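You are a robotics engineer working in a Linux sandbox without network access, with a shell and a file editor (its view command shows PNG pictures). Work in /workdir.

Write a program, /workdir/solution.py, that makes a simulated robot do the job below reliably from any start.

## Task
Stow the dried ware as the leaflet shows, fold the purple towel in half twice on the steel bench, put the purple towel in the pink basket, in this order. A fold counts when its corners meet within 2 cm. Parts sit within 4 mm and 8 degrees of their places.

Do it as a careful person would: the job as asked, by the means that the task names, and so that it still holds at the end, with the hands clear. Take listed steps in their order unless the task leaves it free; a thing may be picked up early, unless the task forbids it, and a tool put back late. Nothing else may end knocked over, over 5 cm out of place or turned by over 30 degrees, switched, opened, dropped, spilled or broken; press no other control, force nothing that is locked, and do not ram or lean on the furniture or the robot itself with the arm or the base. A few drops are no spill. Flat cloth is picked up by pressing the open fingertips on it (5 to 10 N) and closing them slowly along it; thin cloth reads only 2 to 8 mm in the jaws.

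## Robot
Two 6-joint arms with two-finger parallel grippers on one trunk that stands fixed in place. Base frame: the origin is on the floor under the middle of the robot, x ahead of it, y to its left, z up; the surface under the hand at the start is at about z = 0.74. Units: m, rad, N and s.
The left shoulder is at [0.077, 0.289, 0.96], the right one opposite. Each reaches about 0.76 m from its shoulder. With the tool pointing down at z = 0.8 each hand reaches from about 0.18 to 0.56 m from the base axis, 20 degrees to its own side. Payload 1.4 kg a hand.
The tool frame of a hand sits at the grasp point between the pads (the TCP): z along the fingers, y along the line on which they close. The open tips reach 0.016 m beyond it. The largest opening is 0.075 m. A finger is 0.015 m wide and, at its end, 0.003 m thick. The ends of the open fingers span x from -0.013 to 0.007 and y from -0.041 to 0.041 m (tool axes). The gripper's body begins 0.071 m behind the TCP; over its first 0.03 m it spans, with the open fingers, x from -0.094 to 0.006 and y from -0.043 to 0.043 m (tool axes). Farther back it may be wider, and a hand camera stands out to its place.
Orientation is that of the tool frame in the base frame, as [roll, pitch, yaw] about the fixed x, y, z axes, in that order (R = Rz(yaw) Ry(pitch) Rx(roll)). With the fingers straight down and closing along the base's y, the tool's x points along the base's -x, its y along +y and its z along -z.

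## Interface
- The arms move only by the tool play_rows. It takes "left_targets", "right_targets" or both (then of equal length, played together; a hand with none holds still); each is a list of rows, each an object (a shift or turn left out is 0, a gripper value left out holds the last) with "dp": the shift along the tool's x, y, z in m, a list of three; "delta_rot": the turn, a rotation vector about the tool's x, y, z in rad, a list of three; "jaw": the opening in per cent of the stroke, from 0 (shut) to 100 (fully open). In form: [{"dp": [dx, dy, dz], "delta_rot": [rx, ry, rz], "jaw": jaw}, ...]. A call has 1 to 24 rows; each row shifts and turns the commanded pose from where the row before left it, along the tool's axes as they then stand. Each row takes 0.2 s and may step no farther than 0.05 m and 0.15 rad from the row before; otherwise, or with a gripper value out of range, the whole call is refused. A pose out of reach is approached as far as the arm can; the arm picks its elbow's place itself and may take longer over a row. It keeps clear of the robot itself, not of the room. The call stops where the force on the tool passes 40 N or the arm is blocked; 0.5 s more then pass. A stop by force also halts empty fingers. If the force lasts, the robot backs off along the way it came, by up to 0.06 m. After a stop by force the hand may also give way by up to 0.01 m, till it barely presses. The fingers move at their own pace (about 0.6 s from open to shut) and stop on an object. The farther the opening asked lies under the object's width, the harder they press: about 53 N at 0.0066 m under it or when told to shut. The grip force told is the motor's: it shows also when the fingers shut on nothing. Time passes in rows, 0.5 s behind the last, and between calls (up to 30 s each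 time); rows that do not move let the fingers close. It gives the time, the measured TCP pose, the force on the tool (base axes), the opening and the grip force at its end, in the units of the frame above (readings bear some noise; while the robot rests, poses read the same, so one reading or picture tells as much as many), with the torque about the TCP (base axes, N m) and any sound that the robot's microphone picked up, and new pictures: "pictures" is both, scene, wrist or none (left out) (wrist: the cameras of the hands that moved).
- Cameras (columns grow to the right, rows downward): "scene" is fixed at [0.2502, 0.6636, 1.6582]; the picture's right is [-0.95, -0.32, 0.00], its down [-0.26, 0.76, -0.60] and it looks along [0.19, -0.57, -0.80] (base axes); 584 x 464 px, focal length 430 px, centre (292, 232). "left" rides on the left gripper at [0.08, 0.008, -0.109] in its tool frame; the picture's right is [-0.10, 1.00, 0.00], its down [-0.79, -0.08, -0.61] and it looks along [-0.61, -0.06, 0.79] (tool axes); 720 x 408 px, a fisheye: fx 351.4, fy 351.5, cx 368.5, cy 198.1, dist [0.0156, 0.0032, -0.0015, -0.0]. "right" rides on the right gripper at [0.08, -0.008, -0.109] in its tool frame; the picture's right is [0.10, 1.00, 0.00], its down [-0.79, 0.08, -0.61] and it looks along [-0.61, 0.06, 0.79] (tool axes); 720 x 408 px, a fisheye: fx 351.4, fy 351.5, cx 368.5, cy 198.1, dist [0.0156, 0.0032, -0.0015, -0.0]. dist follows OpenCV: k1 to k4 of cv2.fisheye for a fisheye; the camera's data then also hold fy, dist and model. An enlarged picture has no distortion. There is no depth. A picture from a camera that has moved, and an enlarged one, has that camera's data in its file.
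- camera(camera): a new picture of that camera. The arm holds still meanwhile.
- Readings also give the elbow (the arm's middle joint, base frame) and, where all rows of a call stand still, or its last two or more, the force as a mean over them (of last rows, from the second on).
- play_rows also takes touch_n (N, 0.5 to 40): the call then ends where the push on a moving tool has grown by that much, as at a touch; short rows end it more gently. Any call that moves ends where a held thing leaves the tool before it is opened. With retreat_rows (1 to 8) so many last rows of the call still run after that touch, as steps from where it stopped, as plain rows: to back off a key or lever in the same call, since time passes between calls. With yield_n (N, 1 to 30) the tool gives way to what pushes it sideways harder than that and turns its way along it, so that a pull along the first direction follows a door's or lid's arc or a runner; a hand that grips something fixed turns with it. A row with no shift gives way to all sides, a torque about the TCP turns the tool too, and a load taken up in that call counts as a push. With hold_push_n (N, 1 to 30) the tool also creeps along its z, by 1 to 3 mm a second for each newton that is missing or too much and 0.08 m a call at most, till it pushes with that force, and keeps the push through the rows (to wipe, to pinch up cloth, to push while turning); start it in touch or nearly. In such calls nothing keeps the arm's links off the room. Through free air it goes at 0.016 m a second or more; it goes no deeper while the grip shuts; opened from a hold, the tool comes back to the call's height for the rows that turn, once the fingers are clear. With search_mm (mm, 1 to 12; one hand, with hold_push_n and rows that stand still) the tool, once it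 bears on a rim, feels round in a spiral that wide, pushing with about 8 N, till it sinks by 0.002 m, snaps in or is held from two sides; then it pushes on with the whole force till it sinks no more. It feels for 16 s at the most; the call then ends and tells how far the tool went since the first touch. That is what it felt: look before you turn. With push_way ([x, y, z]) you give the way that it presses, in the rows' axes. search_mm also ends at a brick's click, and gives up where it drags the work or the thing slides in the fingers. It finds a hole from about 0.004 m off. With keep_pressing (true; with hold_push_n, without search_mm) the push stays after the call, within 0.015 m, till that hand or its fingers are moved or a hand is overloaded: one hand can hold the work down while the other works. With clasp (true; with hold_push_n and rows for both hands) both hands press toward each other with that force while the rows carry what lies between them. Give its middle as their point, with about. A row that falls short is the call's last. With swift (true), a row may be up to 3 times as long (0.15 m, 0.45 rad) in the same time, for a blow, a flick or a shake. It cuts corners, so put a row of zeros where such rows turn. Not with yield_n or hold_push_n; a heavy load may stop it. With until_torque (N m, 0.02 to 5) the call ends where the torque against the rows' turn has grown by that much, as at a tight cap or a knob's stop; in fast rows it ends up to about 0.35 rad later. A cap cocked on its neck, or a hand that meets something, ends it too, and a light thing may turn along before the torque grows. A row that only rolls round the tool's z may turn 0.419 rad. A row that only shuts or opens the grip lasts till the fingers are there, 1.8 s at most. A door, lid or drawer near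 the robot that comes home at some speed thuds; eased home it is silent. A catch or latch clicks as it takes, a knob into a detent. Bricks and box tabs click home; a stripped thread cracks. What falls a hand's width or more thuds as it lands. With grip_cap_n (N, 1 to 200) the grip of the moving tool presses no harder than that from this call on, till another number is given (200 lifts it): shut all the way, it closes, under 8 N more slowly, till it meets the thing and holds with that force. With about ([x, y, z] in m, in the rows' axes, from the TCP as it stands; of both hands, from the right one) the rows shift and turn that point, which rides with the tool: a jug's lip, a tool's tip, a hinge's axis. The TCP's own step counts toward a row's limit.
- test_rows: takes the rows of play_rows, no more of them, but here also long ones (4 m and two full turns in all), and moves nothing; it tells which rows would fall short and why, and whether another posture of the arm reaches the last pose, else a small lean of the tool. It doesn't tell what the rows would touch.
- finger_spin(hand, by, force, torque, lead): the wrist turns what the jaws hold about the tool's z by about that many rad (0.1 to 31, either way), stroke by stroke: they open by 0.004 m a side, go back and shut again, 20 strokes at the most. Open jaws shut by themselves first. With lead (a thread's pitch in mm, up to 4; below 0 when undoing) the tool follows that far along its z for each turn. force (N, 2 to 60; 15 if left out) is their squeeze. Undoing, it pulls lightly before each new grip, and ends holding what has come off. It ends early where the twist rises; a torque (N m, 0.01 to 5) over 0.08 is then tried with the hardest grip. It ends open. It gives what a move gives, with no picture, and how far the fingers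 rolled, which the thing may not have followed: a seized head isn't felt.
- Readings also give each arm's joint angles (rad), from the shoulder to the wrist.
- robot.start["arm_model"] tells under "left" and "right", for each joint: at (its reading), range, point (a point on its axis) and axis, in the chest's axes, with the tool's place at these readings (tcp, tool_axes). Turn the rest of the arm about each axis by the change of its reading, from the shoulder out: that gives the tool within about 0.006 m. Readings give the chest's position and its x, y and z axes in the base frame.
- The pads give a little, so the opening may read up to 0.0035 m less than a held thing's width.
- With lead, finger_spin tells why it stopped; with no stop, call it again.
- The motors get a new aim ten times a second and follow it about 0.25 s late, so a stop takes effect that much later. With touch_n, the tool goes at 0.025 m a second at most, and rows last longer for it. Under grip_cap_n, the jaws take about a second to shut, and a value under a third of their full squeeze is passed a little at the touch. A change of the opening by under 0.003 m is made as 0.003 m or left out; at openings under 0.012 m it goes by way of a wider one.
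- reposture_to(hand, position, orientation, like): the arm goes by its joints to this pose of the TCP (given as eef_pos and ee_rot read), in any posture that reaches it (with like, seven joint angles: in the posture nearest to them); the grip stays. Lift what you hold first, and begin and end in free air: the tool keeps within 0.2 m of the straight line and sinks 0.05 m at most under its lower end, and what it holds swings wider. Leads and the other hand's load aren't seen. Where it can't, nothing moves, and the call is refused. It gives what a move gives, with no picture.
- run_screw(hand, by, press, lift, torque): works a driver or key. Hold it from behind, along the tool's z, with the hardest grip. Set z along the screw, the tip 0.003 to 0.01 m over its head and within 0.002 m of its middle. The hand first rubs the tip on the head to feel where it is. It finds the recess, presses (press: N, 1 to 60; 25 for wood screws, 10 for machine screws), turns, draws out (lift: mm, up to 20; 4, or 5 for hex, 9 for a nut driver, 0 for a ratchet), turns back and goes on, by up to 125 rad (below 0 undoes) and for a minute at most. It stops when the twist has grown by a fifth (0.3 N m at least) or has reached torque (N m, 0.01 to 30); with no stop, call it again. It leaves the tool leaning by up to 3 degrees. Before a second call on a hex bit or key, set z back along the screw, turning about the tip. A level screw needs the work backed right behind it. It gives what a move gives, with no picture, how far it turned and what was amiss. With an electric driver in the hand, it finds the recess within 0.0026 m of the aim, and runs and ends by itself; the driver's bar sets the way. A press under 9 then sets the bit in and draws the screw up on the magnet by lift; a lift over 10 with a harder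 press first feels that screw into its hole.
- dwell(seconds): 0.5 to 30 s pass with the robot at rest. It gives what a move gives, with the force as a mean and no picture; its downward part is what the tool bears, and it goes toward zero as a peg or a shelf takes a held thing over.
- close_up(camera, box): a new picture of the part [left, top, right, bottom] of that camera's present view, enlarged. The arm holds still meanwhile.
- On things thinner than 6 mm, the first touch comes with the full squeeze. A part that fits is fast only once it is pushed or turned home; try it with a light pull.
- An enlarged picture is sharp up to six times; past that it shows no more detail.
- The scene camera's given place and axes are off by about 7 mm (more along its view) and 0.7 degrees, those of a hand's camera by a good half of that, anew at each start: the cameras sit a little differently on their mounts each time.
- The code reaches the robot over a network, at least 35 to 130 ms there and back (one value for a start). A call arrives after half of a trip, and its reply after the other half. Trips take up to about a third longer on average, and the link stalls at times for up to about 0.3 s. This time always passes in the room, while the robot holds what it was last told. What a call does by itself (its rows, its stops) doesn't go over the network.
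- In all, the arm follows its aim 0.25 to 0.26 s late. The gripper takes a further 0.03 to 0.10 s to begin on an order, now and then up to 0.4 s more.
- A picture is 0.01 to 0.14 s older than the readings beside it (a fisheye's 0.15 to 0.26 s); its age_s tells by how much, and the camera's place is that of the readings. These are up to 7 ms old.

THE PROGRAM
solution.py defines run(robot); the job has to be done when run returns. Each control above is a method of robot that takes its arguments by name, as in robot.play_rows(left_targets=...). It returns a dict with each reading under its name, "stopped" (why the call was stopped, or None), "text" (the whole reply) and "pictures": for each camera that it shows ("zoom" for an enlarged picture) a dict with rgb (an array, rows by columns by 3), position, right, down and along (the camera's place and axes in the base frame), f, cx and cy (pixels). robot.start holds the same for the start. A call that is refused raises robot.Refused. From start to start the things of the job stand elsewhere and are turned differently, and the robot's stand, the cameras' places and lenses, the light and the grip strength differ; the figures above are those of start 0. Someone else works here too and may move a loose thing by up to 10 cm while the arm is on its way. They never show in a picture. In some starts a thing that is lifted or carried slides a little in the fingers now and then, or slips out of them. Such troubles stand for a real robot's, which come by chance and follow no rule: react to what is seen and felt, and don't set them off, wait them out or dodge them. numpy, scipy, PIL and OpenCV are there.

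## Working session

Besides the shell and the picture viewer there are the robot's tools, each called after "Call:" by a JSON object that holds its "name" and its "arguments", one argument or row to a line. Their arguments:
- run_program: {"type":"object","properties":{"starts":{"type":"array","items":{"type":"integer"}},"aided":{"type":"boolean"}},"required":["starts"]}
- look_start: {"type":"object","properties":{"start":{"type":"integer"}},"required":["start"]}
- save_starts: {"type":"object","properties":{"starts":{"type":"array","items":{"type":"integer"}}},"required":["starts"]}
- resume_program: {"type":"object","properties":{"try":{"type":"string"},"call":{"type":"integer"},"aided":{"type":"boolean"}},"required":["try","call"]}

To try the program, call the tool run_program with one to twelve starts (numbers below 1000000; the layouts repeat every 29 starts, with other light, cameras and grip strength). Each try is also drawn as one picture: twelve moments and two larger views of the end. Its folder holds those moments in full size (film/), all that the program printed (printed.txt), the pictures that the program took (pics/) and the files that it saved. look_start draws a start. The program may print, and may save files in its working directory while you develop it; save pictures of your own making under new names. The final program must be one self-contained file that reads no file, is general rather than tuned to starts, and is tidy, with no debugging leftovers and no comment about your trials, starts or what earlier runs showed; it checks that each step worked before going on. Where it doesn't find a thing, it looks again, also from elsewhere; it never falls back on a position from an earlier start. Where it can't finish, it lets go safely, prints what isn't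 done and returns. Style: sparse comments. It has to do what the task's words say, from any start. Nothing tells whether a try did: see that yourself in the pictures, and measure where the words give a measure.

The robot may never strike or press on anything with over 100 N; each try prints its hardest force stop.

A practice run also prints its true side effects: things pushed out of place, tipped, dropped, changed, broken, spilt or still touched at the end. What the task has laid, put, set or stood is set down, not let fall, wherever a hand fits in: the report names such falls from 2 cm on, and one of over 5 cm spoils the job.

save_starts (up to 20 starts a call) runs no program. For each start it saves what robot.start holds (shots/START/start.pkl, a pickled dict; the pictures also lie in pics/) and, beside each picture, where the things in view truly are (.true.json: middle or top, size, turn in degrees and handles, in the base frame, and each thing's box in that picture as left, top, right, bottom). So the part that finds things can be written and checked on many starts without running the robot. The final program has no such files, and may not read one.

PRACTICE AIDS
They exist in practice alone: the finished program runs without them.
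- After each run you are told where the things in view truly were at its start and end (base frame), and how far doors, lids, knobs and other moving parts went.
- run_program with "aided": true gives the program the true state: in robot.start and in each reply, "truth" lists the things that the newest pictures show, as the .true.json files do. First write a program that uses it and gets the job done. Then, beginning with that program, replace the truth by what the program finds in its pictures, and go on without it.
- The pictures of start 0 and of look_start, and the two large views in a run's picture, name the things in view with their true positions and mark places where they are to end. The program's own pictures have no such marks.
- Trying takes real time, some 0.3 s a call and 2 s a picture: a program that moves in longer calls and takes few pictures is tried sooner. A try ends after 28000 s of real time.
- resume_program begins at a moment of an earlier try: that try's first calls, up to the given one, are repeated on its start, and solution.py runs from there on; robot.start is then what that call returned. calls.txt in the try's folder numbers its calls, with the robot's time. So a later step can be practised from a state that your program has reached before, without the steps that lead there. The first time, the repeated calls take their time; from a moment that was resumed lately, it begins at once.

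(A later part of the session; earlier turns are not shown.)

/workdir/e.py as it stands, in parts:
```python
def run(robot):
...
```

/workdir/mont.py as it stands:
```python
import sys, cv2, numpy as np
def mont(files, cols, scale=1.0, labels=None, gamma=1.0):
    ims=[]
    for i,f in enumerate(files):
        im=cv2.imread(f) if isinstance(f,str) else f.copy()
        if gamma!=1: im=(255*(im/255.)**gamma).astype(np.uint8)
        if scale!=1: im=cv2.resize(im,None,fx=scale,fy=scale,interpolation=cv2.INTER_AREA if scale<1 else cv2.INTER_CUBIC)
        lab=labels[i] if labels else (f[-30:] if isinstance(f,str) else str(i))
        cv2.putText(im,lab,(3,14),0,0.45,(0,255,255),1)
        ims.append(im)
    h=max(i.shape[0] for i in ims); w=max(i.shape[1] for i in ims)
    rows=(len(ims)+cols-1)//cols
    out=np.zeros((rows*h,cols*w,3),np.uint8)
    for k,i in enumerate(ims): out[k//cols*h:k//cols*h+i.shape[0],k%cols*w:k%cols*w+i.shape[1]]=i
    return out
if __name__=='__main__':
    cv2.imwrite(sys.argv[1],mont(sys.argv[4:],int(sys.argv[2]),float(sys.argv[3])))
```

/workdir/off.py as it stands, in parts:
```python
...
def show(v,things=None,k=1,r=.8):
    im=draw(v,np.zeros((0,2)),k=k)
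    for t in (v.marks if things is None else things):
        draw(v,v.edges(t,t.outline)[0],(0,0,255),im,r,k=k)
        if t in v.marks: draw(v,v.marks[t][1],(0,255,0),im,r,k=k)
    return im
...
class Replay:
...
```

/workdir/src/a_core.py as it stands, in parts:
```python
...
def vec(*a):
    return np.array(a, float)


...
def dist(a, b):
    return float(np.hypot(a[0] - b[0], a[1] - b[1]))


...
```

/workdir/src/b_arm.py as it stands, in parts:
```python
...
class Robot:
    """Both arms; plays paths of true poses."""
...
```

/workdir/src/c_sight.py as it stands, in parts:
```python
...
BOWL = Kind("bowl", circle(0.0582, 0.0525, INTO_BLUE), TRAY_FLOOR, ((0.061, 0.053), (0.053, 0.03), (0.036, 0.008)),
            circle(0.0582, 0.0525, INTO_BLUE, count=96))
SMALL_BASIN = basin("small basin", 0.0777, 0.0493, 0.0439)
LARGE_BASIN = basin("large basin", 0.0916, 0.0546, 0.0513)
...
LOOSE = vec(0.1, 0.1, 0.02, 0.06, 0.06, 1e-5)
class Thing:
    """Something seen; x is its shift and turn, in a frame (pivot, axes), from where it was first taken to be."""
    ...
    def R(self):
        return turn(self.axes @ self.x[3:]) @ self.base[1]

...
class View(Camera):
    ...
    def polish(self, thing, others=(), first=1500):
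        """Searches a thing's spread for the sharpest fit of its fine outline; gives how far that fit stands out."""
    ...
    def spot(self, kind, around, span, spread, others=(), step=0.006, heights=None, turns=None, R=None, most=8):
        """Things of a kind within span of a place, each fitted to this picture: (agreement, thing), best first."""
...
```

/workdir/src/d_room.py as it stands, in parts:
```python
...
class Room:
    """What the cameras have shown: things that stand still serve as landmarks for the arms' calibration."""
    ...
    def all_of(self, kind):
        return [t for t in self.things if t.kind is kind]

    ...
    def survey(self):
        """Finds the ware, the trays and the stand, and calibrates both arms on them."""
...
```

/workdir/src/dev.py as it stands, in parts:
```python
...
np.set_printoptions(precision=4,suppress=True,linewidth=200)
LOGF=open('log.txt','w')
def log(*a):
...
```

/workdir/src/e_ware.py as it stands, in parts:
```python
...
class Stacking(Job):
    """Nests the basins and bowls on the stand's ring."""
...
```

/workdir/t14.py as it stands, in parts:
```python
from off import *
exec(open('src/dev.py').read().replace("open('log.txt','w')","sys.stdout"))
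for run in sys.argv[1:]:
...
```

```bash
cd /workdir && ls runs | tail -8 && cat runs/013_start0/log.txt | cut -c1-200 | head -150
```

```text
010_start1
010_start7
011_start0
011_start7
012_start2
012_start7
013_start0
013_start7
left off [-0.21 -0.26  0.12 -1.   -1.44 -3.39] foot [-8.3  1.5  4.2] [ 0.27 -0.83] mount [3.  0.7 1.8] [-0.03  0.14  0.36] sag [0.08 0.14 0.39]
right off [-0.36 -0.54  0.57  2.6  -1.21  4.23] foot [ 9.3 -1.4 -1.3] [ 0.07 -1.16] mount [1.6 0.9 1.8] [ 0.04  0.   -0.14] sag [0.07 0.15 0.47]
l:fbbbsbbts r:fbbsts l:fbbbbts r:fbslts l:fbbbbbtts r:fbslt l:fbbbbts r:fbslts l:fbbsbltts r:fbbbltts
[('bowl', 344, 262), ('bowl', 454, 161), ('bowl', 232, 161), ('bowl', 234, -614), ('small basin', 259, -441), ('bowl', 232, 364), ('bowl', 455, 364), ('large basin', 416, -578), ('tray', 343, 262), ('
12.455082445 27.0
plan large basin (70, 1, 0)
   moved 0.00017454918007339234
   miss [0.7 0.3 0.4]
  44.8 lifted r [ 0.4405 -0.5002  0.8049] err [-0.3  0.3 -1.5] [ 0.  -0.1 -0.1] F [-0.8  0.6 -2.5] gap 0.0082 53.3 
   TRUE [([-172.0, -574.5, 44.0], 1)]
   in hand [0.31] [-0.2  1.7  0.3] [ 0.8 -0.8 -0.2] tilt 1.7
   put 0.0 92
   marks ['tray', 'stand'] [ 0.02 -0.03  0.    0.06  0.05 -0.03]
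   in hand [0.26] [-0.7  0.5  1. ] [-0.1  0.5 -0.6] tilt 0.9
   above [-0.5  0.3 15.7] [-0.4 -1.1 -0.6] 0.0082 L(0 1 15|0)
   in hand [0.25] [-0.2 -0.   0.1] [0.  0.2 0.1] tilt 0.2
   near  [-0.5 -1.1 10.5] [-2.1 -4.7 -0.6] 0.0082 L(0 -0 9|0)
   down  [ 1.1 -1.8  8.9] [-0.3  3.   4.8] 0.0082 L(0 -1 8|1)
   open  [ 2.  -1.   9.5] [-2.5 -3.3  1. ] 0.0152 L(0 -0 8|0)
   back  [-1.9  0.7 12.7] [ 4.3  3.6 -0.2] 0.0152 L(0 -0 8|0)
   back  [-8.4  3.  18.2] [ 3.   3.3 -1.9] 0.0152 L(0 -0 8|0)
   placed 0.26 [ 0.6 -1.4  8.7] [ 0.2 -0.5] away [ 0.97 -0.23] L(0 -0 8|0)
plan small basin (50, 1, 0)
   moved 0.00017968923030541796
   miss [-0.6 -0.3 -0.1]
  80.3 lifted r [ 0.3037 -0.3864  0.8026] err [ 1.  -0.7 -1.3] [ 0.1 -0.7 -0.2] F [ 0.4  0.8 -2.7] gap 0.0078 53.4 
   TRUE [([-327.0, -438.5, 42.0], 1)]
   in hand [0.31] [-1.6  1.8  0.7] [ 1.6 -0.6  0.2] tilt 1.6
   put 0.0 116
   marks ['bowl', 'tray', 'stand'] [ 0.03 -0.    0.   -0.06 -0.03  0.01]
   in hand [0.26] [-0.6 -0.2  0.9] [-0.3  0.4 -0.1] tilt 0.7
   above [ 3.7 -0.8 23. ] [-1.4 -1.9  1.1] 0.0078 L(0 -0 8|0) S(3 -0 25|0)
   in hand [0.24] [-0.2  0.5 -0.8] [0.6 0.7 0.2] tilt 0.8
   near  [ 3.8 -1.7 18. ] [0.1 1.  0.8] 0.0078 L(0 -0 8|0) S(3 -0 20|0)
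   down  [ 5.1 -2.2 16.1] [-0.6 -0.4  2.5] 0.0078 L(-1 -0 9|1) S(4 -1 17|0)
   open  [ 6.8 -1.8 17.6] [-1.  0.  3.] 0.0148 L(-1 -0 10|2) S(5 -1 18|2)
   back  [ 3.3 -1.1 21.9] [ 5.6  4.3 -1.4] 0.0148 L(0 2 8|0) S(5 -0 15|0)
   back  [-3.8  1.  28.1] [ 5.   4.5 -1.4] 0.0148 L(-1 1 8|0) S(1 -1 15|2)
   placed 0.25 [-2.6 -0.8 11.7] [0.2 0.2] away [ 0.99 -0.17] L(-6 2 9|1) S(-4 -0 13|1)
   measure 0.28 [-3.1  1.5 11.9] [1.1 1.3] [-5.  -3.9  0.2] L(-6 2 9|1) S(-4 -0 13|1)
   drag right 26.0 [ 0.8777 -0.3651  9.5525]
   pressed [-0.2024  0.7761 -0.3648] [ -0.5809   1.3955 -11.0366]
   measure 0.28 [-2.4  3.8 10.6] [1.1 1.4] [ 0.1 -0.1 12.4] L(-5 1 9|1) S(-2 -0 13|1)
   shifted [ 2.2338 -0.4265 -0.0529]
   measure 0.26 [-0.6  1.4 11.7] [0.7 0.6] [-2.2  0.7 10.6] L(-5 1 9|1) S(-2 -0 13|1)
   shifted [ 3.102  -0.5434  0.4924]
   measure 0.29 [-0.   2.6 11.1] [0.8 0.8] [-6.4 -2.4 10.8] L(-4 1 9|1) S(-1 -0 13|1)
   shifted [2.5274 0.0743 0.6046]
   measure 0.28 [ 0.2  2.8 10.9] [1.1 0.9] [-0.1  1.8 11. ] L(-4 1 9|1) S(-1 1 13|1)
   shifted [ 3.6217 -0.6652  0.5989]
   measure 0.28 [ 0.3  2.1 11.7] [0.4 0.6] [-3.9 -2.  -0.7] L(-4 1 9|1) S(0 -0 13|1)
   measure 0.27 [ 0.1  2.9 11.6] [0.8 0.5] [-4.3 -3.2  0.8] L(-4 1 9|1) S(0 -0 13|1)
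   drag right 29.0 [ 0.9148 -1.3999  7.7351]
   pressed [-0.0181 -1.9945 -0.3142] [ -0.274   -0.8778 -10.6393]
   measure 0.27 [ 0.1  4.4 10.7] [1.1 0.5] [-5.6 -3.7 10.4] L(-3 1 9|1) S(0 1 13|1)
   shifted [ 1.3799 -2.8925  0.7131]
   measure 0.25 [ 1.3  2.3 11.3] [1.  0.3] [ 0.2  0.5 11.9] L(-3 1 8|1) S(1 1 13|0)
   shifted [-0.059  -2.4668 -0.3253]
   measure 0.25 [ 1.1  2.2 11.1] [0.9 0.4] [-0.2  1.4 11.6] L(-3 2 8|1) S(1 1 13|0)
   shifted [ 1.7021 -3.1618  1.0856]
   measure 0.26 [ 1.3  1.6 11.3] [0.7 0.4] [ 0.7  1.8 10.5] L(-2 2 8|1) S(1 1 13|0)
   shifted [ 0.9967 -2.91    0.404 ]
   measure 0.28 [ 0.8  1.2 12.1] [0.4 0.2] [-0.8 -1.1 -1. ] L(-2 2 8|1) S(1 1 13|0)
plan bowl (20, 1, 0)
   moved 0.0010945019171950668
   miss [-0.7 -0.3  0.2]
 158.2 lifted r [ 0.2927 -0.5922  0.8139] err [ 1.8 -0.5 -3.3] [-0.2 -0.4 -0.2] F [ 1.2  0.2 -3. ] gap 0.0035 53.3 
   TRUE [([-352.0, -614.5, 43.0], 2)]
   in hand [0.7] [-2.3  0.7  1.2] [ 2.2 -0.  -0.1] tilt 2.0
   put 0.0 172
   marks ['bowl', 'tray', 'stand'] [ 0.03  0.01 -0.01 -0.12  0.04 -0.04]
   in hand [0.77] [-1.1 -0.9 -0.7] [-0.4  1.2 -0.3] tilt 1.5
   above [-1.3 -1.4 20.1] [ 2.3  2.1 -1.7] 0.0035 S(1 1 13|0) B(-2 -3 23|1)
   in hand [0.72] [ 0.2  0.1 -0.5] [-0.1  0.1 -0. ] tilt 0.7
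   near  [ 0.6 -0.1 19.5] [-1.2 -0.2 -1.7] 0.0035 S(1 1 13|0) B(0 -1 22|1)
   down  [ 0.7 -0.1 16.2] [-0.6  0.5  0.1] 0.0035 S(1 1 13|0) B(1 -1 20|1)
   open  [ 3.9  1.3 18.2] [-3.2 -2.1  0.8] 0.0109 S(0 1 12|0) B(2 -1 17|0)
   back  [ 2.5  2.5 25.4] [ 4.3  3.1 -0.7] 0.0109 S(0 1 12|0) B(2 -1 17|0)
   back  [ 0.3  0.9 34.1] [ 3.   1.7 -1.1] 0.0109 S(0 1 12|0) B(2 -1 17|0)
   placed 0.66 [ 0.2 -1.1 16.6] [0.1 1. ] away [0.95 0.3 ] L(-2 1 8|1) S(0 1 12|0) B(2 -1 17|0)
plan bowl (90, 1, 0)
   moved 0.0014375774012974065
   miss [ 0.2 -0.9 -0.1]
 198.1 lifted l [0.4531 0.2208 0.8133] err [ 0.5  0.7 -2.7] [0.4 0.  0. ] F [ 0.2  0.  -2.4] gap 0.0043 52.3 
   TRUE [([-131.0, 164.5, 42.0], 3)]
   in hand [0.69] [-0.4  0.7 -0.3] [ 2.3  1.1 -1.6] tilt 3.1
   put 0.0 52
   marks ['bowl', 'tray', 'stand'] [ 0.01 -0.01 -0.06 -0.17  0.06  0.05]
   in hand [0.73] [ 0.2 -0.   0. ] [ 0.1 -0.1 -0. ] tilt 0.2
   above [-0.4  0.7 29.4] [-1.8  0.8 -2.7] 0.0043 B(1 -1 17|0) B(1 -0 32|1)
   in hand [0.7] [ 0.1 -0.1 -0.1] [-0.1 -0.1  0. ] tilt 0.4
   near  [ 0.7  1.1 28.4] [ 1.1 -0.6 -1.5] 0.0043 B(1 -1 17|0) B(1 -0 31|1)
   down  [ 0.3  0.3 26.3] [ 2.  -0.3  4.2] 0.0043 B(1 -1 17|1) B(0 -1 30|1)
   open  [ 2.2 -2.7 28.5] [ 2.7 -0.8  3.1] 0.0109 B(2 -2 17|0) B(2 -2 29|1)
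   back  [ 1.9 -1.3 34.9] [ 3.9 -1.5 -1. ] 0.0109 B(3 -2 17|0) B(2 -2 29|2)
   back  [-0.7 -0.1 43. ] [ 6.5 -3.1 -1. ] 0.0109 B(3 -2 17|0) B(2 -2 29|2)
   placed 0.67 [ 1.4 -1.7 27.2] [0.2 1.8] away [ 0.84 -0.54] L(-2 1 8|1) S(0 1 12|0) B(3 -2 17|0) B(2 -2 29|2)
plan bowl (250, -1, 0)
   moved 0.00014556802377971303
   miss [ 0.3 -0.1  0.5]
 230.3 lifted l [0.3238 0.2052 0.816 ] err [ 1.3 -0.9 -2.1] [-0.7  0.2  0.2] F [ 1.1 -0.1 -1.8] gap 0.0039 52.9 
   TRUE [([-240.0, 262.5, 45.0], 1)]
   in hand [0.74] [-1.3 -0.3 -0.8] [-1.2 -0.   1.7] tilt 1.4
   put 0.0 248
   marks ['bowl', 'tray', 'tray'] [-0.01  0.02 -0.06 -0.18  0.06  0.01]
   in hand [0.78] [ 0.2 -0.2 -0.1] [0.  2.2 0.4] tilt 2.2
   above [ 2.  -0.9 41.5] [ 1.8 -1.8 -1. ] 0.0027 B(2 -2 29|1) B(3 -1 43|1)
   in hand [0.76] [ 0.1 -0.1  0. ] [-0.   0.   0.1] tilt 0.1
   near  [ 1.7 -2.  39.1] [-3.   2.7  1.4] 0.0027 B(3 -2 29|1) B(3 -1 42|1)
   down  [ 1.3 -2.1 36.5] [-6.8  2.5  6.7] 0.0027 B(3 -2 29|1) B(4 -1 41|1)
   open  [ 5.5 -4.5 38.4] [-2.6  1.2  4.4] 0.0097 B(5 -3 29|1) B(5 -3 40|0)
   back  [ 3.3 -3.2 41.8] [ 3.4 -0.9 -1.5] 0.0097 B(6 -4 29|1) B(5 -3 40|0)
   back  [ 1.6 -0.1 50.7] [ 3.8 -1.1 -0.1] 0.0097 B(6 -4 29|1) B(5 -3 40|0)
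   placed 0.71 [ 5.1 -3.9 38.5] [0.  0.1] away [ 0.67 -0.74] S(1 -0 12|0) B(5 -3 17|0) B(6 -4 29|1) B(5 -3 40|0)
plan bowl (200, -1, 0)
   moved 9.470384077622919e-05
   miss [0.1 0.3 0.5]
 265.6 lifted l [0.3963 0.345  0.8151] err [-2.2  0.  -3.2] [-0.1  0.8  0.1] F [-0.8 -0.7 -3.5] gap 0.0043 52.9 
   TRUE [([-136.0, 364.5, 42.0], 2)]
   in hand [0.77] [-1.   0.1 -0.5] [-1.8  1.3  1.1] tilt 2.1
   put 0.0 296
   marks ['bowl', 'tray', 'tray', 'stand'] [-0.   -0.02 -0.08 -0.14 -0.05 -0.02]
   in hand [0.75] [ 0.2 -0.2 -0.5] [ 0.2 -0.   0.2] tilt 0.8
   above [ 5.7 -4.3 51.1] [ 3.7 -2.3  0.7] 0.0043 B(6 -3 40|1) B(6 -3 52|1)
   in hand [0.76] [ 0.1  0.  -0.1] [0.1 0.1 0.1] tilt 0.4
   near  [ 6.1 -2.5 47.9] [-0.9 -1.7  8.7] 0.0043 B(7 -3 40|1) B(7 -2 51|1)
   down  [ 7.1 -2.5 47.3] [-7.8  3.6 10.3] 0.0043 B(7 -4 40|2) B(8 -2 51|1)
   open  [11.2 -4.3 48.9] [-5.4  2.3  9.2] 0.0113 B(9 -4 40|2) B(9 -3 52|2)
   back  [11.9 -5.9 53.6] [ 1.4 -2.5  3.2] 0.0113 B(8 -4 41|3) B(8 -3 52|2)
   back  [ 6.2 -1.1 56.8] [ 3.8 -2.  -0.2] 0.0113 B(8 -5 40|2) B(8 -4 51|2)
   placed 0.72 [ 8.9 -4.9 50. ] [-0.4 -1.5] away [ 0.69 -0.72] B(8 -4 17|1) B(8 -5 29|2) B(8 -5 40|2) B(8 -4 51|2)
plan bowl (20, 1, 0)
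   moved 0.0002603977202997308
   miss [-0.9  0.9 -0.3]
 298.6 lifted l [0.2949 0.1839 0.8141] err [ 3.7  0.1 -4.3] [-0.1 -0.9 -0.2] F [-0.7  1.  -1.1] gap 0.0039 52.4 
   TRUE [([-351.0, 162.5, 42.0], 1)]
   in hand [0.73] [-3.2  1.2 -0.6] [ 0.9  0.6 -0.4] tilt 0.5
   put 0.0 132
   marks ['tray', 'stand'] [-0.1   0.   -0.   -0.1  -0.06 -0.04]
   in hand [0.77] [ 0.1  0.2 -0.2] [ 0.1  0.1 -0.1] tilt 0.7
   above [ 7.2 -4.2 59.1] [ 1.2 -0.3  4.6] 0.0039 B(8 -4 51|1) B(8 -5 62|1)
   in hand [0.75] [-0.  -0.   0.2] [ 0.5 -0.1 -0. ] tilt 0.2
   near  [ 8.3 -4.3 57.1] [-1.7  3.4  9.4] 0.0039 B(9 -5 50|2) B(8 -5 61|2)
   down  [ 7.9 -5.7 54.8] [-6.1  5.1 13. ] 0.0039 B(9 -4 50|2) B(9 -5 61|2)
   open  [10.6 -8.9 56.9] [-7.7  6.1 12.8] 0.0113 B(9 -5 50|3) B(9 -6 61|3)
   back  [11.4 -9.6 60.1] [-1.7  1.9  5.1] 0.0113 B(9 -5 51|3) B(9 -6 62|3)
   back  [11.6 -6.5 63.5] [ 4.5 -1.9 -0.2] 0.0113 B(9 -5 51|3) B(9 -5 61|2)
   placed 0.69 [ 9.7 -5.8 58.9] [-0.5 -1.4] away [ 0.91 -0.41] B(9 -5 29|1) B(9 -5 40|2) B(9 -5 51|3) B(9 -5 61|2)
plan bowl (280, -1, 0)
   moved 0.002261260714026942
```

```bash
cd /workdir && cat runs/013_start7/log.txt | cut -c1-200 | tail -60; ls runs/013_start7 runs/013_start7/pics | tail -30; cat off.py
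```

```text
   above [-0.6  0.1 23.3] [-3.5 -3.3 -1.5] 0.0032 S(-1 1 12|0) B(0 -2 25|0)
   in hand [0.73] [ 0.4 -0.2  0. ] [-0.2 -0.3 -0.3] tilt 0.6
   near  [-0.3 -1.  18.9] [ 1.9  1.4 -1.6] 0.0032 S(-1 1 12|0) B(0 -2 20|0)
   down  [-0.3 -1.1 14.4] [-0.5 -0.5 -0.1] 0.0032 S(-1 1 12|0) B(0 -2 17|0)
   open  [ 2.  -2.7 14.9] [1.3 1.8 0.6] 0.0102 S(-1 1 12|0) B(1 -2 17|0)
   back  [ 0.6 -0.1 22.6] [-2.  -1.3 -0.7] 0.0102 S(-1 1 12|0) B(1 -2 17|0)
   back  [-3.2 -0.4 29.7] [-1.2 -0.9 -1.1] 0.0102 S(-1 1 12|0) B(1 -2 17|0)
   placed 0.66 [-0.9 -0.8 16.3] [-0.3  0.7] away [ 1.   -0.05] L(0 0 8|0) S(-1 1 12|0) B(1 -2 17|0)
plan bowl (80, 1, 0)
   moved 0.001398443008814903
   miss [0.3 0.4 2. ]
 155.3 lifted l [0.4628 0.1682 0.8133] err [ 1.4  1.1 -3.3] [ 0.5 -0.2 -0.4] F [-0.6 -0.2 -2.1] gap 0.0029 51.0 
   TRUE [([-130.0, 164.5, 43.0], 1)]
   in hand [0.75] [-1.1  0.6 -0.4] [ 1.2  0.  -1.5] tilt 1.2
   put 0.0 72
   marks ['bowl', 'bowl', 'tray', 'stand'] [ 0.01  0.01 -0.03 -0.12  0.01 -0.04]
   in hand [0.77] [-0.   0.  -0.1] [ 0.1 -0.   0.2] tilt 0.4
   above [-0.9  2.9 30.5] [ 2.1 -1.4 -2.2] 0.0029 B(0 -2 17|0) B(-2 -1 34|0)
   in hand [0.75] [-0.  -0.   0.1] [ 0.1  0.1 -0. ] tilt 0.4
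   near  [-1.  -0.2 29.1] [-4.6  2.5 -2. ] 0.0029 B(0 -2 17|0) B(-1 -1 32|1)
   down  [-0.7 -0.3 27.3] [-0.3  0.4  0.2] 0.0029 B(0 -2 17|0) B(-1 -1 31|1)
   open  [ 1.5 -2.2 27.6] [-0.5  1.1  1.2] 0.009 B(2 -3 17|0) B(1 -3 27|1)
   back  [-1.2 -1.8 33. ] [ 4.5 -3.2 -1.1] 0.009 B(2 -3 16|0) B(1 -3 27|1)
   back  [-2.9  0.3 43.1] [ 4.6 -2.8 -0.3] 0.009 B(2 -3 16|0) B(1 -3 27|1)
   placed 0.67 [-0.  -2.1 24.7] [0.5 1.7] away [ 0.92 -0.39] L(0 0 8|0) S(0 -1 12|0) B(2 -3 16|0) B(1 -3 27|1)
plan bowl (260, -1, 0)
   moved 0.0013567370645623054
   miss [-1.5 -0.2  0.6]
 189.5 lifted l [0.3351 0.1494 0.8144] err [ 2.1 -1.3 -2.8] [-0.6 -0.4  0.4] F [ 0.7 -0.4 -2.7] gap 0.0035 51.2 
   TRUE [([-241.0, 263.5, 44.0], 1)]
   in hand [0.74] [-1.3 -0.8 -0.6] [-1.3 -0.   1. ] tilt 1.2
   put 0.03726996447188937 232
   marks ['bowl', 'tray', 'tray', 'stand'] [ 0.03 -0.05 -0.1  -0.17 -0.    0.04]
   in hand [0.78] [-0.1  0.   0.1] [ 0.1 -0.2 -0.1] tilt 1.0
   above [ 0.4 -3.5 40.5] [ 3.2 -1.5 -1.6] 0.0035 B(2 -3 26|0) B(1 -2 41|0)
   in hand [0.76] [-0.4 -0.  -0.1] [ 0.1  0.3 -0.4] tilt 0.4
   near  [ 0.9 -2.7 37.5] [ 1.7 -2.  -0.6] 0.0035 B(2 -3 26|0) B(2 -2 39|0)
   down  [ 0.8 -1.  34.5] [ 1.5 -2.5  4.3] 0.0035 B(2 -3 26|1) B(2 -2 38|1)
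   open  [ 3.3 -2.2 36.8] [-3.4  2.   0.6] 0.0102 B(2 -3 26|0) B(2 -3 36|0)
   back  [ 2.3 -2.2 43.3] [-2.8  1.3 -0.1] 0.0102 B(2 -3 26|0) B(2 -3 36|0)
   back  [ 2.1 -0.6 53. ] [ 3.4 -2.5  0.2] 0.0102 B(2 -3 26|0) B(2 -3 36|0)
   placed 0.68 [ 2.4 -3.7 33.9] [0.  0.5] away [ 0.62 -0.78] S(1 -1 12|0) B(2 -3 16|0) B(2 -3 26|0) B(2 -3 36|0)
plan bowl (200, -1, 0)
   moved 0.00010924854955062896
   miss [ 0.3 -0.5  1. ]
 223.9 lifted l [0.3942 0.292  0.8143] err [-1.5 -0.  -1.6] [-0.1  0.6  0.1] F [-0.4 -0.7 -3.2] gap 0.0045 50.4 
   TRUE [([-137.0, 363.5, 43.0], 1)]
   in hand [0.77] [-0.6 -0.7 -1.4] [-1.4  0.2  1.3] tilt 1.0
   put 0.10296394328579718 292
   marks ['bowl', 'tray', 'tray'] [-0.11 -0.06 -0.07 -0.1   0.01 -0.01]
   in hand [0.77] [-0.  -0.   0.1] [-0.  -0.1 -0. ] tilt 0.6
   above [ 2.9 -4.6 52.4] [-2.5  2.8 -1.5] 0.0045 B(2 -3 36|0) B(3 -4 54|1)
   in hand [0.76] [0. 0. 0.] [0. 0. 0.] tilt 0.1
   near  [ 3.1 -3.3 46.9] [ 3.4 -1.6  3.4] 0.0045 B(2 -3 36|1) B(3 -3 48|0)
   down  [ 3.3 -3.  44.8] [-7.   4.   4.1] 0.0045 B(3 -4 36|1) B(4 -4 49|1)
   open  [ 7.8 -5.5 47.4] [-4.   2.7  1.9] 0.0118 B(5 -6 36|2) B(5 -5 47|2)
   back  [ 7.9 -4.1 51.3] [ 3.4 -3.1 -0.3] 0.0118 B(5 -5 36|0) B(5 -5 47|1)
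   back  [ 4.4 -1.7 60.5] [ 3.5 -3.2  0.1] 0.0118 B(5 -5 36|0) B(5 -5 47|1)
   placed 0.71 [ 5.6 -5.4 45.8] [ 0.7 -0.3] away [ 0.57 -0.82] B(5 -5 16|0) B(5 -5 26|0) B(5 -5 36|0) B(5 -5 47|1)
plan bowl (20, 1, 0)
123_left.json
123_left.png
125_left.json
125_left.png
130_left.json
130_left.png
139_left.json
139_left.png
141_left.json
141_left.png
151_left.json
151_left.png
155_left.json
155_left.png
160_left.json
160_left.png
168_left.json
168_left.png
171_left.json
171_left.png
179_left.json
179_left.png
182_left.json
182_left.png
187_left.json
187_left.png
196_left.json
196_left.png
198_left.json
198_left.png
import glob
for f in sorted(glob.glob('/workdir/src/[a-h]_*.py')): exec(compile(open(f).read(),f,'exec'))
import pickle,sys,json,os,time
from mont import mont
np.set_printoptions(precision=4,suppress=True,linewidth=200)
class Fake:
    def __init__(s,n): s.start=pickle.load(open(f'/workdir/shots/{n}/start.pkl','rb')) if isinstance(n,int) else n
def truth(n):
    T={}
    for f in glob.glob(f'/workdir/shots/{n%29}/**/*.true.json',recursive=True):
        t=json.load(open(f))
        for o in (t if isinstance(t,list) else t['things']): T[(o['name'],tuple(o.get('centre',o.get('top'))))]=o
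    return list(T.values())
def stand_xy(n): return vec(*[t for t in truth(n) if 'stand' in t['name']][0]['centre'][:2],0)
def true_things(n):
    S=stand_xy(n); o=[]
    for k,ps in ((BOWL,[(-245,391),(-356,492),(-356,290),(-134,492),(-134,290),(-355,-487)]),(LARGE_BASIN,[(-173,-451)]),(SMALL_BASIN,[(-330,-314)]),(TRAY,[(-245,391),(-245,-389)])):
        for p in ps: o.append(Thing(k,S+at(vec(*p)/1000,k.foot),spread=vec(4e-4,4e-4,2e-4,1e-5,1e-5,1e-5)))
    return o
def rect(cam,o,e1,e2,w,h,res,grid=0.02,gamma=0.7):
    "image of the plane o+e1*s+e2*t; s right, t down"
    s,t=np.meshgrid((np.arange(int(w/res))+.5)*res,(np.arange(int(h/res))+.5)*res)
    P=vec(*o)+s[...,None]*vec(*e1)+t[...,None]*vec(*e2); u=cam.project(P)
    im=sample(cam.rgb,u)[...,::-1]*cam.sees(u)[...,None]; im=np.ascontiguousarray((255*(im/255.)**gamma).astype(np.uint8))
    if grid:
        for a in np.arange(0,w,grid):
            for c in np.arange(0,h,grid): cv2.circle(im,(int(a/res),int(c/res)),1,(0,255,255) if abs(a/grid%5)>.01 or abs(c/grid%5)>.01 else (0,0,255),-1)
    return im
def draw(cam,P,col=(0,255,0),im=None,r=1,gamma=0.7,k=1):
    if im is None:
        im=np.ascontiguousarray((255*(cam.rgb[...,::-1]/255.)**gamma).astype(np.uint8))
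        if k!=1: im=cv2.resize(im,None,fx=k,fy=k,interpolation=cv2.INTER_CUBIC)
    U=np.atleast_2d(P); U=cam.project(U) if U.shape[-1]==3 else U
    for u in U.reshape(-1,2)*k:
        if np.all(np.abs(u)<5000): cv2.circle(im,(int((u[0]-.5)*16),int((u[1]-.5)*16)),int(r*16),col,-1,cv2.LINE_AA,4)
    return im
def show(v,things=None,k=1,r=.8):
    im=draw(v,np.zeros((0,2)),k=k)
    for t in (v.marks if things is None else things):
        draw(v,v.edges(t,t.outline)[0],(0,0,255),im,r,k=k)
        if t in v.marks: draw(v,v.marks[t][1],(0,255,0),im,r,k=k)
    return im
def old_views(start):
    "views of run 005, with the old calibration"
    out,st=pickle.load(open(f'/workdir/runs/005_start{start}/cal.pkl','rb')); b=Robot(Fake(st)); C=pickle.load(open('/workdir/cals.pkl','rb')); V=[]
    for a in b.arms: c=C[(start,a.side)]; a.x=np.r_[c[:9],0,0,c[9:]]
    for h,rep in out:
        a=getattr(b,h); cam=Camera(rep['pictures'][h]); R=cam.R@a.mount[1].T; q=a.chain.solve(cam.p-R@a.mount[0],R)[0]
        a.reply=dict(st); a.reply[h+'_joint angles']=np.insert(q,2,0); V.append(View(rep['pictures'][h],a))
    return b,V
class Replay:
    "serves the recorded replies in order"
    def __init__(s,run): s.start,s.calls=pickle.load(open(f'/workdir/runs/{run}/tape.pkl','rb')); s.i=0; s.Refused=RuntimeError
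    def __getattr__(s,name):
        def f(**k):
            while s.calls[s.i][0]!=name: s.i+=1
            s.i+=1; return s.calls[s.i-1][2]
        return f
def tape_views(run,b=None):
    r=Replay(run); b=b or Robot(r); V=[]
    for i,(name,k,rep) in enumerate(r.calls):
        if 'left_eef_pos' in rep: b.take(rep)
        if name in('camera','close_up') and k['camera']!='scene':
            v=View(next(iter(rep['pictures'].values())),getattr(b,k['camera'])); v.truth=rep.get('truth'); v.call=i; v.reply=b.reply; V.append(v)
    return b,V
```

```bash
cd /workdir && python3 mont.py v/m.png 2 1 runs/013_start7/pics/198_left.png runs/013_start7/pics/196_left.png start0/pics/000_scene.png runs/013_start7/pics/000_scene.png; cat runs/013_start7/printed.txt | tail; head -5 runs/013_start7/log.txt | cut -c1-400; ls runs/013_start7
```

```text
  File "solution.py", line 1278, in run
    st=Stacking(room); st.run(); log(tru(robot.last,9))
                       ~~~~~~^^
  File "solution.py", line 1204, in run
    self.put(arm, self.pick(arm, thing))
                  ~~~~~~~~~^^^^^^^^^^^^
  File "solution.py", line 1086, in pick
    raise GiveUp("lost")
<run_path>.GiveUp: lost
left off [ 0.12 -0.14 -0.39  0.45 -0.79 -5.15] foot [-6.2 -0.3  2.2] [ 0.13 -0.75] mount [-2.3  0.2  3.4] [ 0.31 -0.24  0.21] sag [0.08 0.13 0.39]
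right off [ 0.   -0.29  0.58  2.88 -0.09 -2.03] foot [7.1 0.7 0.7] [ 0.06 -1.12] mount [-3.9 -2.3  4.5] [-0.25  0.07  0.05] sag [0.08 0.16 0.44]
l:fbbbbbts r:fbbbblstts l:fbbbbbts r:fblsts l:fbbbbts r:fblt l:fbbbbts r:fblsts l:fbbblstts r:fbbbltts
[('bowl', 231, 110), ('bowl', 342, 211), ('bowl', 452, 110), ('bowl', 232, -665), ('bowl', 453, 313), ('bowl', 231, 313), ('large basin', 414, -630), ('small basin', 257, -492), ('tray', 341, 211), ('tray', 342, -568), ('stand', 586, -55)]
10.401306349999999 24.8
calls.txt
film
film.png
log.txt
pics
printed.txt
solution.py
tape.pkl
```

View /workdir/v/m.png

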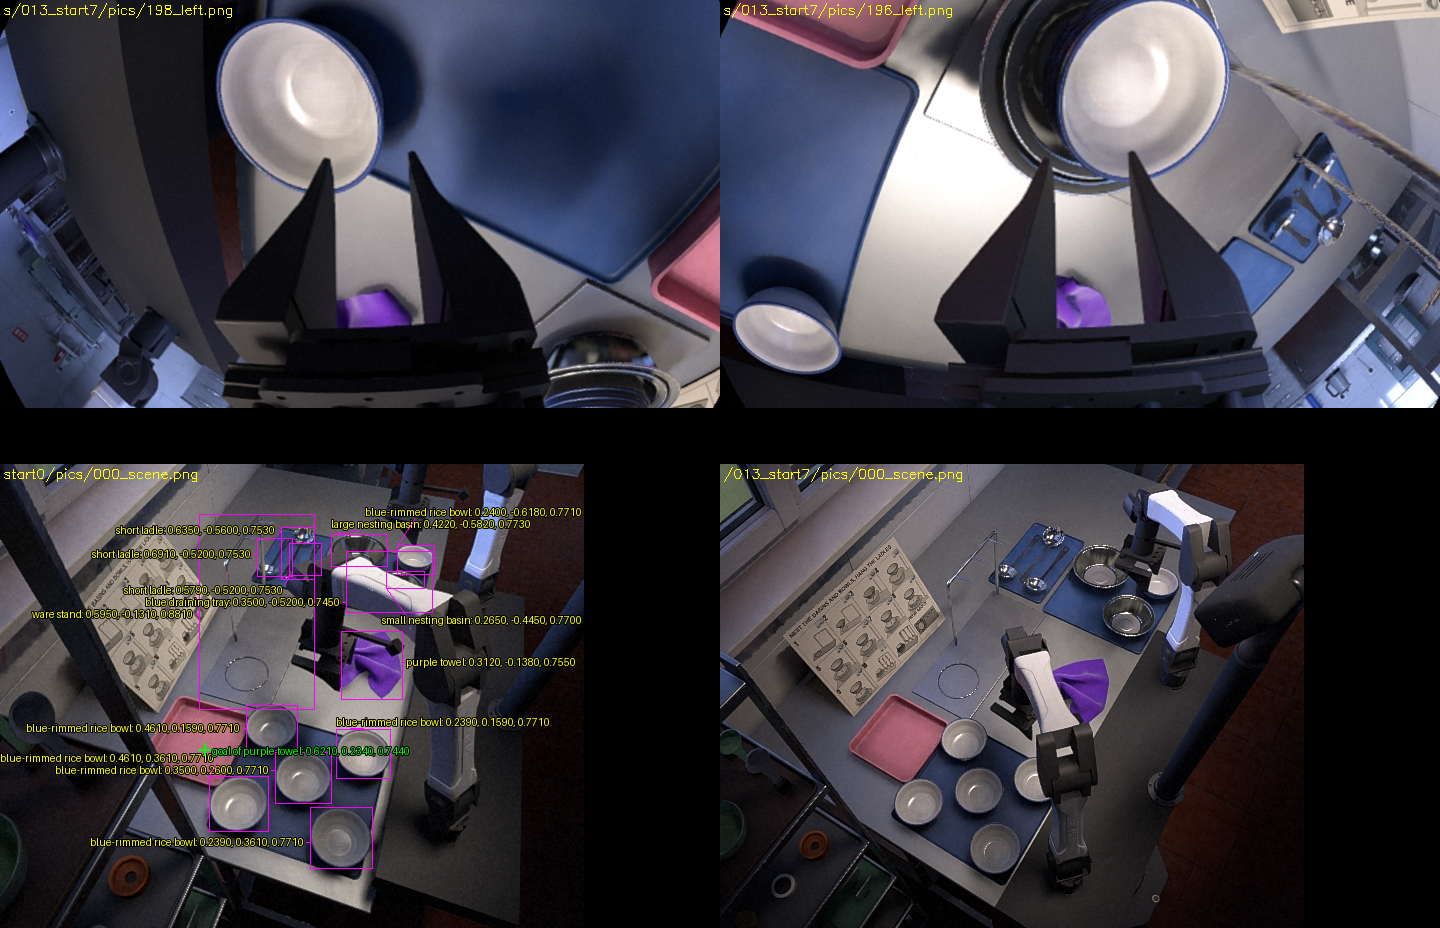

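```bash
cd /workdir && cat > t15.py <<'E'
from off import *
import io
exec(open('src/dev.py').read().replace("open('log.txt','w')","io.StringIO()"))
r=Replay('013_start7'); r.last=None
class RR(Replay):
    def __getattr__(s,name):
        f=Replay.__getattr__(s,name)
        def g(**k):
            s.last=f(**k); return s.last
        return g
r=RR('013_start7')
b=Robot(r); room=Room(b); room.survey()
st=Stacking(room)
try: st.run()
except GiveUp as e: print('gave up',e,r.i)
v=room.views[-1]
print(np.degrees(v.x),[t.kind.name for t in v.marks])
bowl=min(room.all_of(BOWL),key=lambda t:dist(t.p,(.231,.11)))
print(bowl.p,[ (t['centre']) for t in r.last['truth'] if 'bowl' in t['name']])
cv2.imwrite('v/m.png',show(v,room.things,2))
E
python3 t15.py
```

```text
Traceback (most recent call last):
  File "/workdir/t15.py", line 14, in <module>
    try: st.run()
         ~~~~~~^^
  File "/workdir/src/e_ware.py", line 228, in run
    self.put(arm, self.pick(arm, thing))
                  ~~~~~~~~~^^^^^^^^^^^^
  File "/workdir/src/e_ware.py", line 105, in pick
    log('plan',thing.kind.name,pinch)
    ^^^
NameError: name 'log' is not defined
```

View /workdir/v/m.png

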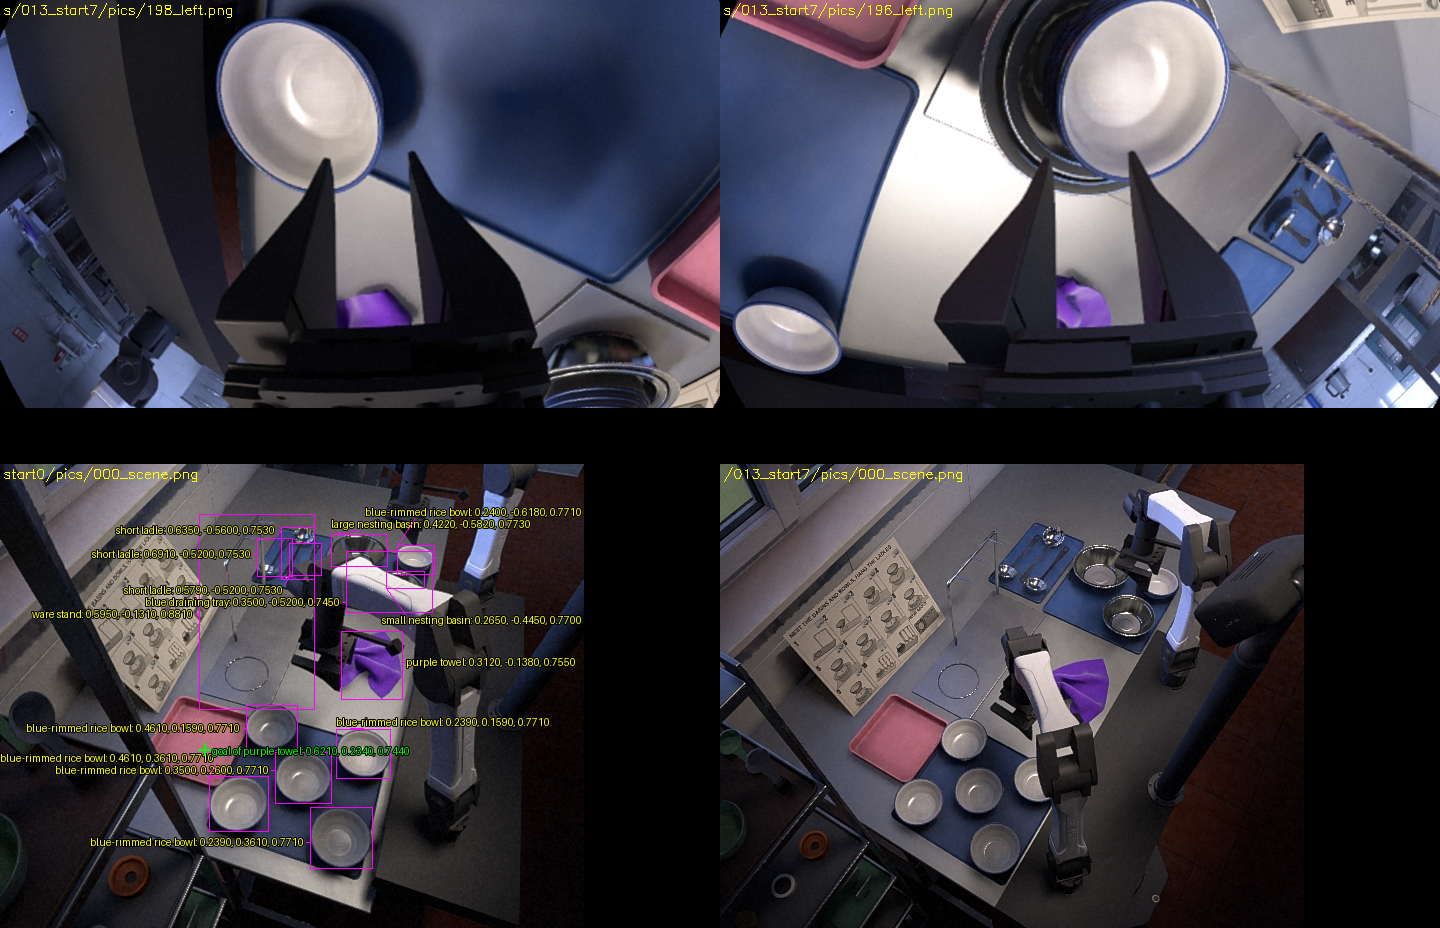

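```bash
cd /workdir && python3 - <<'E'
s=open('off.py').read()
s=s.replace("import pickle,sys,json,os,time\n","import pickle,sys,json,os,time,io\nexec(open('/workdir/src/dev.py').read().replace(\"open('log.txt','w')\",\"sys.stdout if os.environ.get('LOG') else io.StringIO()\"))\n")
s=s.replace("s.i+=1; return s.calls[s.i-1][2]","s.i+=1; s.last=s.calls[s.i-1][2]; return s.last")
open('off.py','w').write(s)
E
cat > t15.py <<'E'
from off import *
r=Replay('013_start7')
b=Robot(r); room=Room(b); room.survey()
st=Stacking(room)
try: st.run()
except GiveUp as e: print('gave up',e,r.i)
v=room.views[-1]
print(np.degrees(v.x),[t.kind.name for t in v.marks])
bowl=min(room.all_of(BOWL),key=lambda t:dist(t.p,(.231,.11)))
print(bowl.p,[ (t['centre']) for t in r.last['truth'] if 'bowl' in t['name']])
cv2.imwrite('v/m.png',show(v,room.things,2))
E
python3 t15.py
```

```text
gave up lost 168
[-0.0395  0.1165  0.0805 -0.1575  0.0709  0.1027] ['bowl', 'tray']
[0.2331 0.1097 0.7437] [[0.6, -0.06, 0.802], [0.239, 0.311, 0.771], [0.239, 0.109, 0.771], [0.6, -0.06, 0.814], [0.6, -0.06, 0.792], [0.6, -0.06, 0.782]]
```

View /workdir/v/m.png

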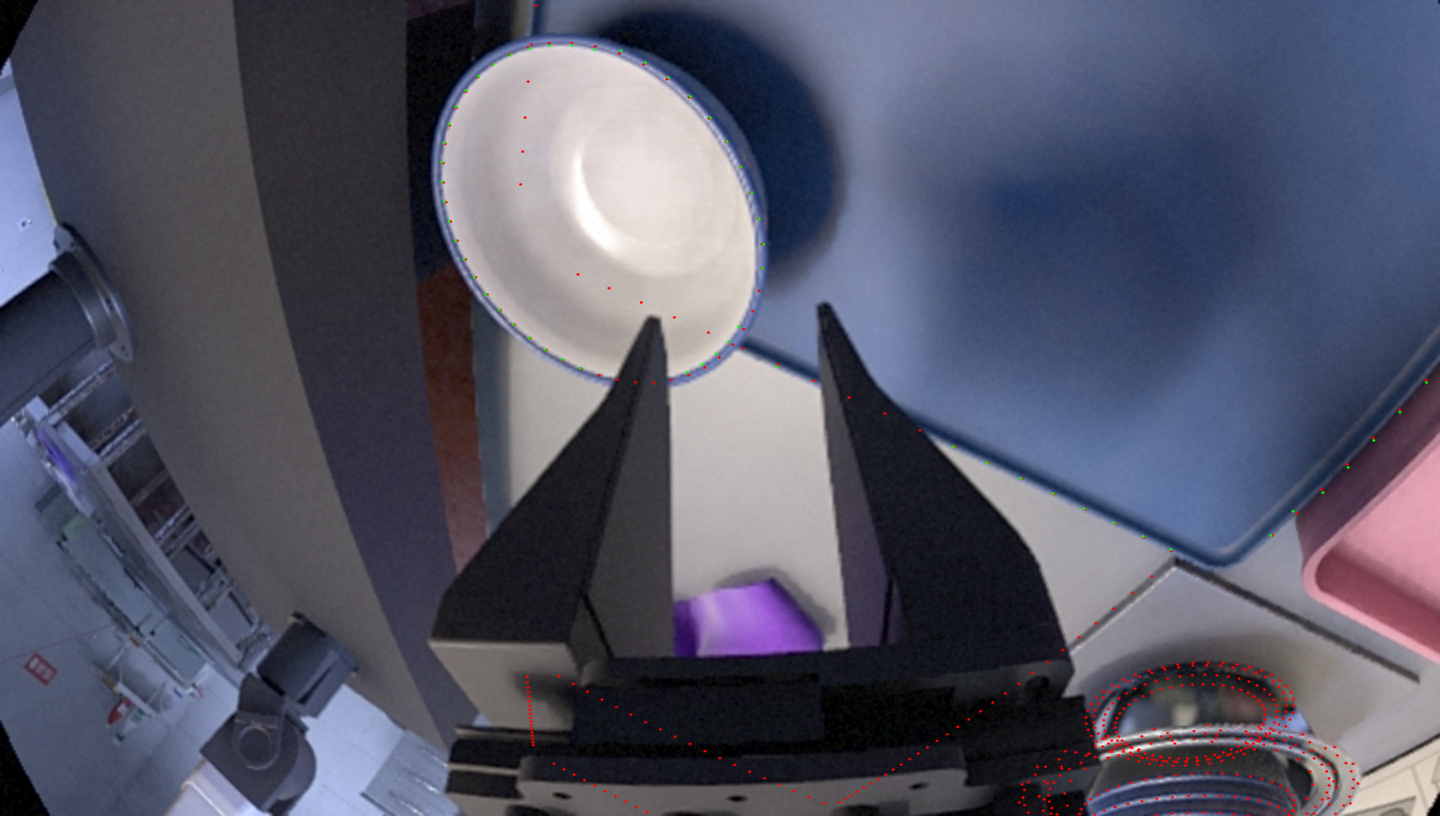

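```bash
cd /workdir && cat > t16.py <<'E'
from off import *
NEAR=vec(0.004,0.004,0.001,0.02,0.02,1e-5); ANYHOW=vec(0.004,0.004,0.005,0.08,0.08,1e-5)
for run in ('013_start7','013_start0'):
    r=Replay(run)
    b=Robot(r); room=Room(b); room.survey()
    old=room.locate
    def loc(view,thing):
        others=[t for t in room.things if t is not thing]; out=[]
        for d in ((0,0,0),(.006,-.005,0),(.02,0,0),(0,.04,0),(.06,.06,0)):
            t=Thing(thing.kind,thing.p+d,spread=NEAR); c=view.polish(t,others); out.append('%.2f(%.0f)'%(c,1e3*np.linalg.norm(t.p-thing.p)))
        t0=time.process_time()
        f=view.spot(thing.kind,thing.p+(.05,.05,0),.13,LOOSE,others,.006,heights=(.01,.01),most=5)
        for share,t in f:
            t=Thing(thing.kind,t.p,t.R,spread=ANYHOW); c=view.polish(t,others); out.append('| %.2f %.2f(%.0f,%.0f)'%(share,c,1e3*np.linalg.norm(t.p-thing.p),np.degrees(np.arccos(t.R[2,2]))))
        if thing.kind is not BOWL:
            k=SMALL_BASIN if thing.kind is LARGE_BASIN else LARGE_BASIN
            t=Thing(k,thing.p,spread=ANYHOW); out.append('wrong %.2f'%view.polish(t,others))
        print(thing.kind.name,*out,'%.1fs'%(time.process_time()-t0))
        return old(view,thing)
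    room.locate=loc
    try: Stacking(room).run()
    except GiveUp as e: print('gave up',e,r.i)
E
python3 t16.py
```

```text
large basin 0.32(1) 0.32(4) 0.31(1) 0.03(29) 0.03(85) | 0.83 0.32(5,1) | 0.49 0.18(23,4) | 0.11 0.00(181,2) wrong 0.17 0.7s
small basin 0.32(2) 0.33(2) 0.31(1) 0.02(31) 0.04(71) | 0.83 0.33(2,1) wrong 0.15 0.5s
bowl 0.69(1) 0.69(1) 0.69(1) 0.02(31) 0.01(82) | 1.00 0.69(0,1) | 0.31 0.11(111,8) 0.3s
bowl 0.73(1) 0.73(1) 0.72(1) 0.05(34) 0.05(82) | 0.80 0.72(1,1) | 0.27 0.29(218,9) | 0.27 0.11(125,3) | 0.15 0.10(110,6) | 0.04 0.12(167,15) 0.4s
bowl 0.68(1) 0.68(1) 0.68(1) 0.11(43) 0.05(85) | 1.00 0.68(1,1) | 0.62 0.64(142,2) | 0.34 0.29(165,9) | 0.08 0.00(174,4) 0.3s
bowl 0.72(1) 0.72(0) 0.60(4) 0.03(40) 0.04(80) | 1.00 0.72(1,0) | 0.30 0.22(254,4) | 0.24 0.22(124,2) | 0.12 0.21(191,13) 0.4s
bowl 0.67(2) 0.67(2) 0.65(1) 0.09(38) 0.02(82) | 0.84 0.67(4,2) | 0.29 0.22(77,14) | 0.15 0.31(201,5) | 0.08 0.27(118,1) 0.3s
gave up lost 168
large basin 0.35(0) 0.34(1) 0.34(1) 0.02(31) 0.05(90) | 0.89 0.34(1,0) | 0.20 0.10(172,5) wrong 0.16 0.6s
small basin 0.34(2) 0.34(3) 0.35(2) 0.02(34) 0.05(73) | 0.88 0.34(2,0) | 0.27 0.20(77,14) | 0.17 0.04(75,4) wrong 0.14 0.7s
bowl 0.71(0) 0.71(2) 0.71(1) 0.04(45) 0.03(78) | 1.00 0.71(0,1) | 0.27 0.00(117,1) | 0.21 0.17(105,14) | 0.21 0.14(182,5) 0.3s
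bowl 0.72(1) 0.72(1) 0.72(1) 0.04(50) 0.01(84) | 1.00 0.73(1,1) | 0.30 0.20(130,6) | 0.19 0.20(162,10) | 0.11 0.00(193,3) 0.3s
bowl 0.69(1) 0.69(0) 0.64(1) 0.10(47) 0.06(79) | 1.00 0.69(1,1) | 0.30 0.00(166,3) | 0.27 0.36(183,5) | 0.23 0.67(143,1) 0.3s
bowl 0.73(0) 0.73(0) 0.72(2) 0.05(36) 0.05(85) | 1.00 0.73(1,0) | 0.28 0.21(112,1) | 0.19 0.23(224,6) | 0.12 0.26(187,13) 0.4s
bowl 0.68(1) 0.68(2) 0.66(1) 0.08(40) 0.02(78) | 0.84 0.68(3,1) | 0.19 0.30(119,5) | 0.15 0.30(202,4) | 0.15 0.34(125,7) 0.3s
bowl 0.70(2) 0.70(2) 0.17(8) 0.03(39) 0.09(93) | 1.00 0.70(2,1) | 0.30 0.28(147,11) 0.2s
```

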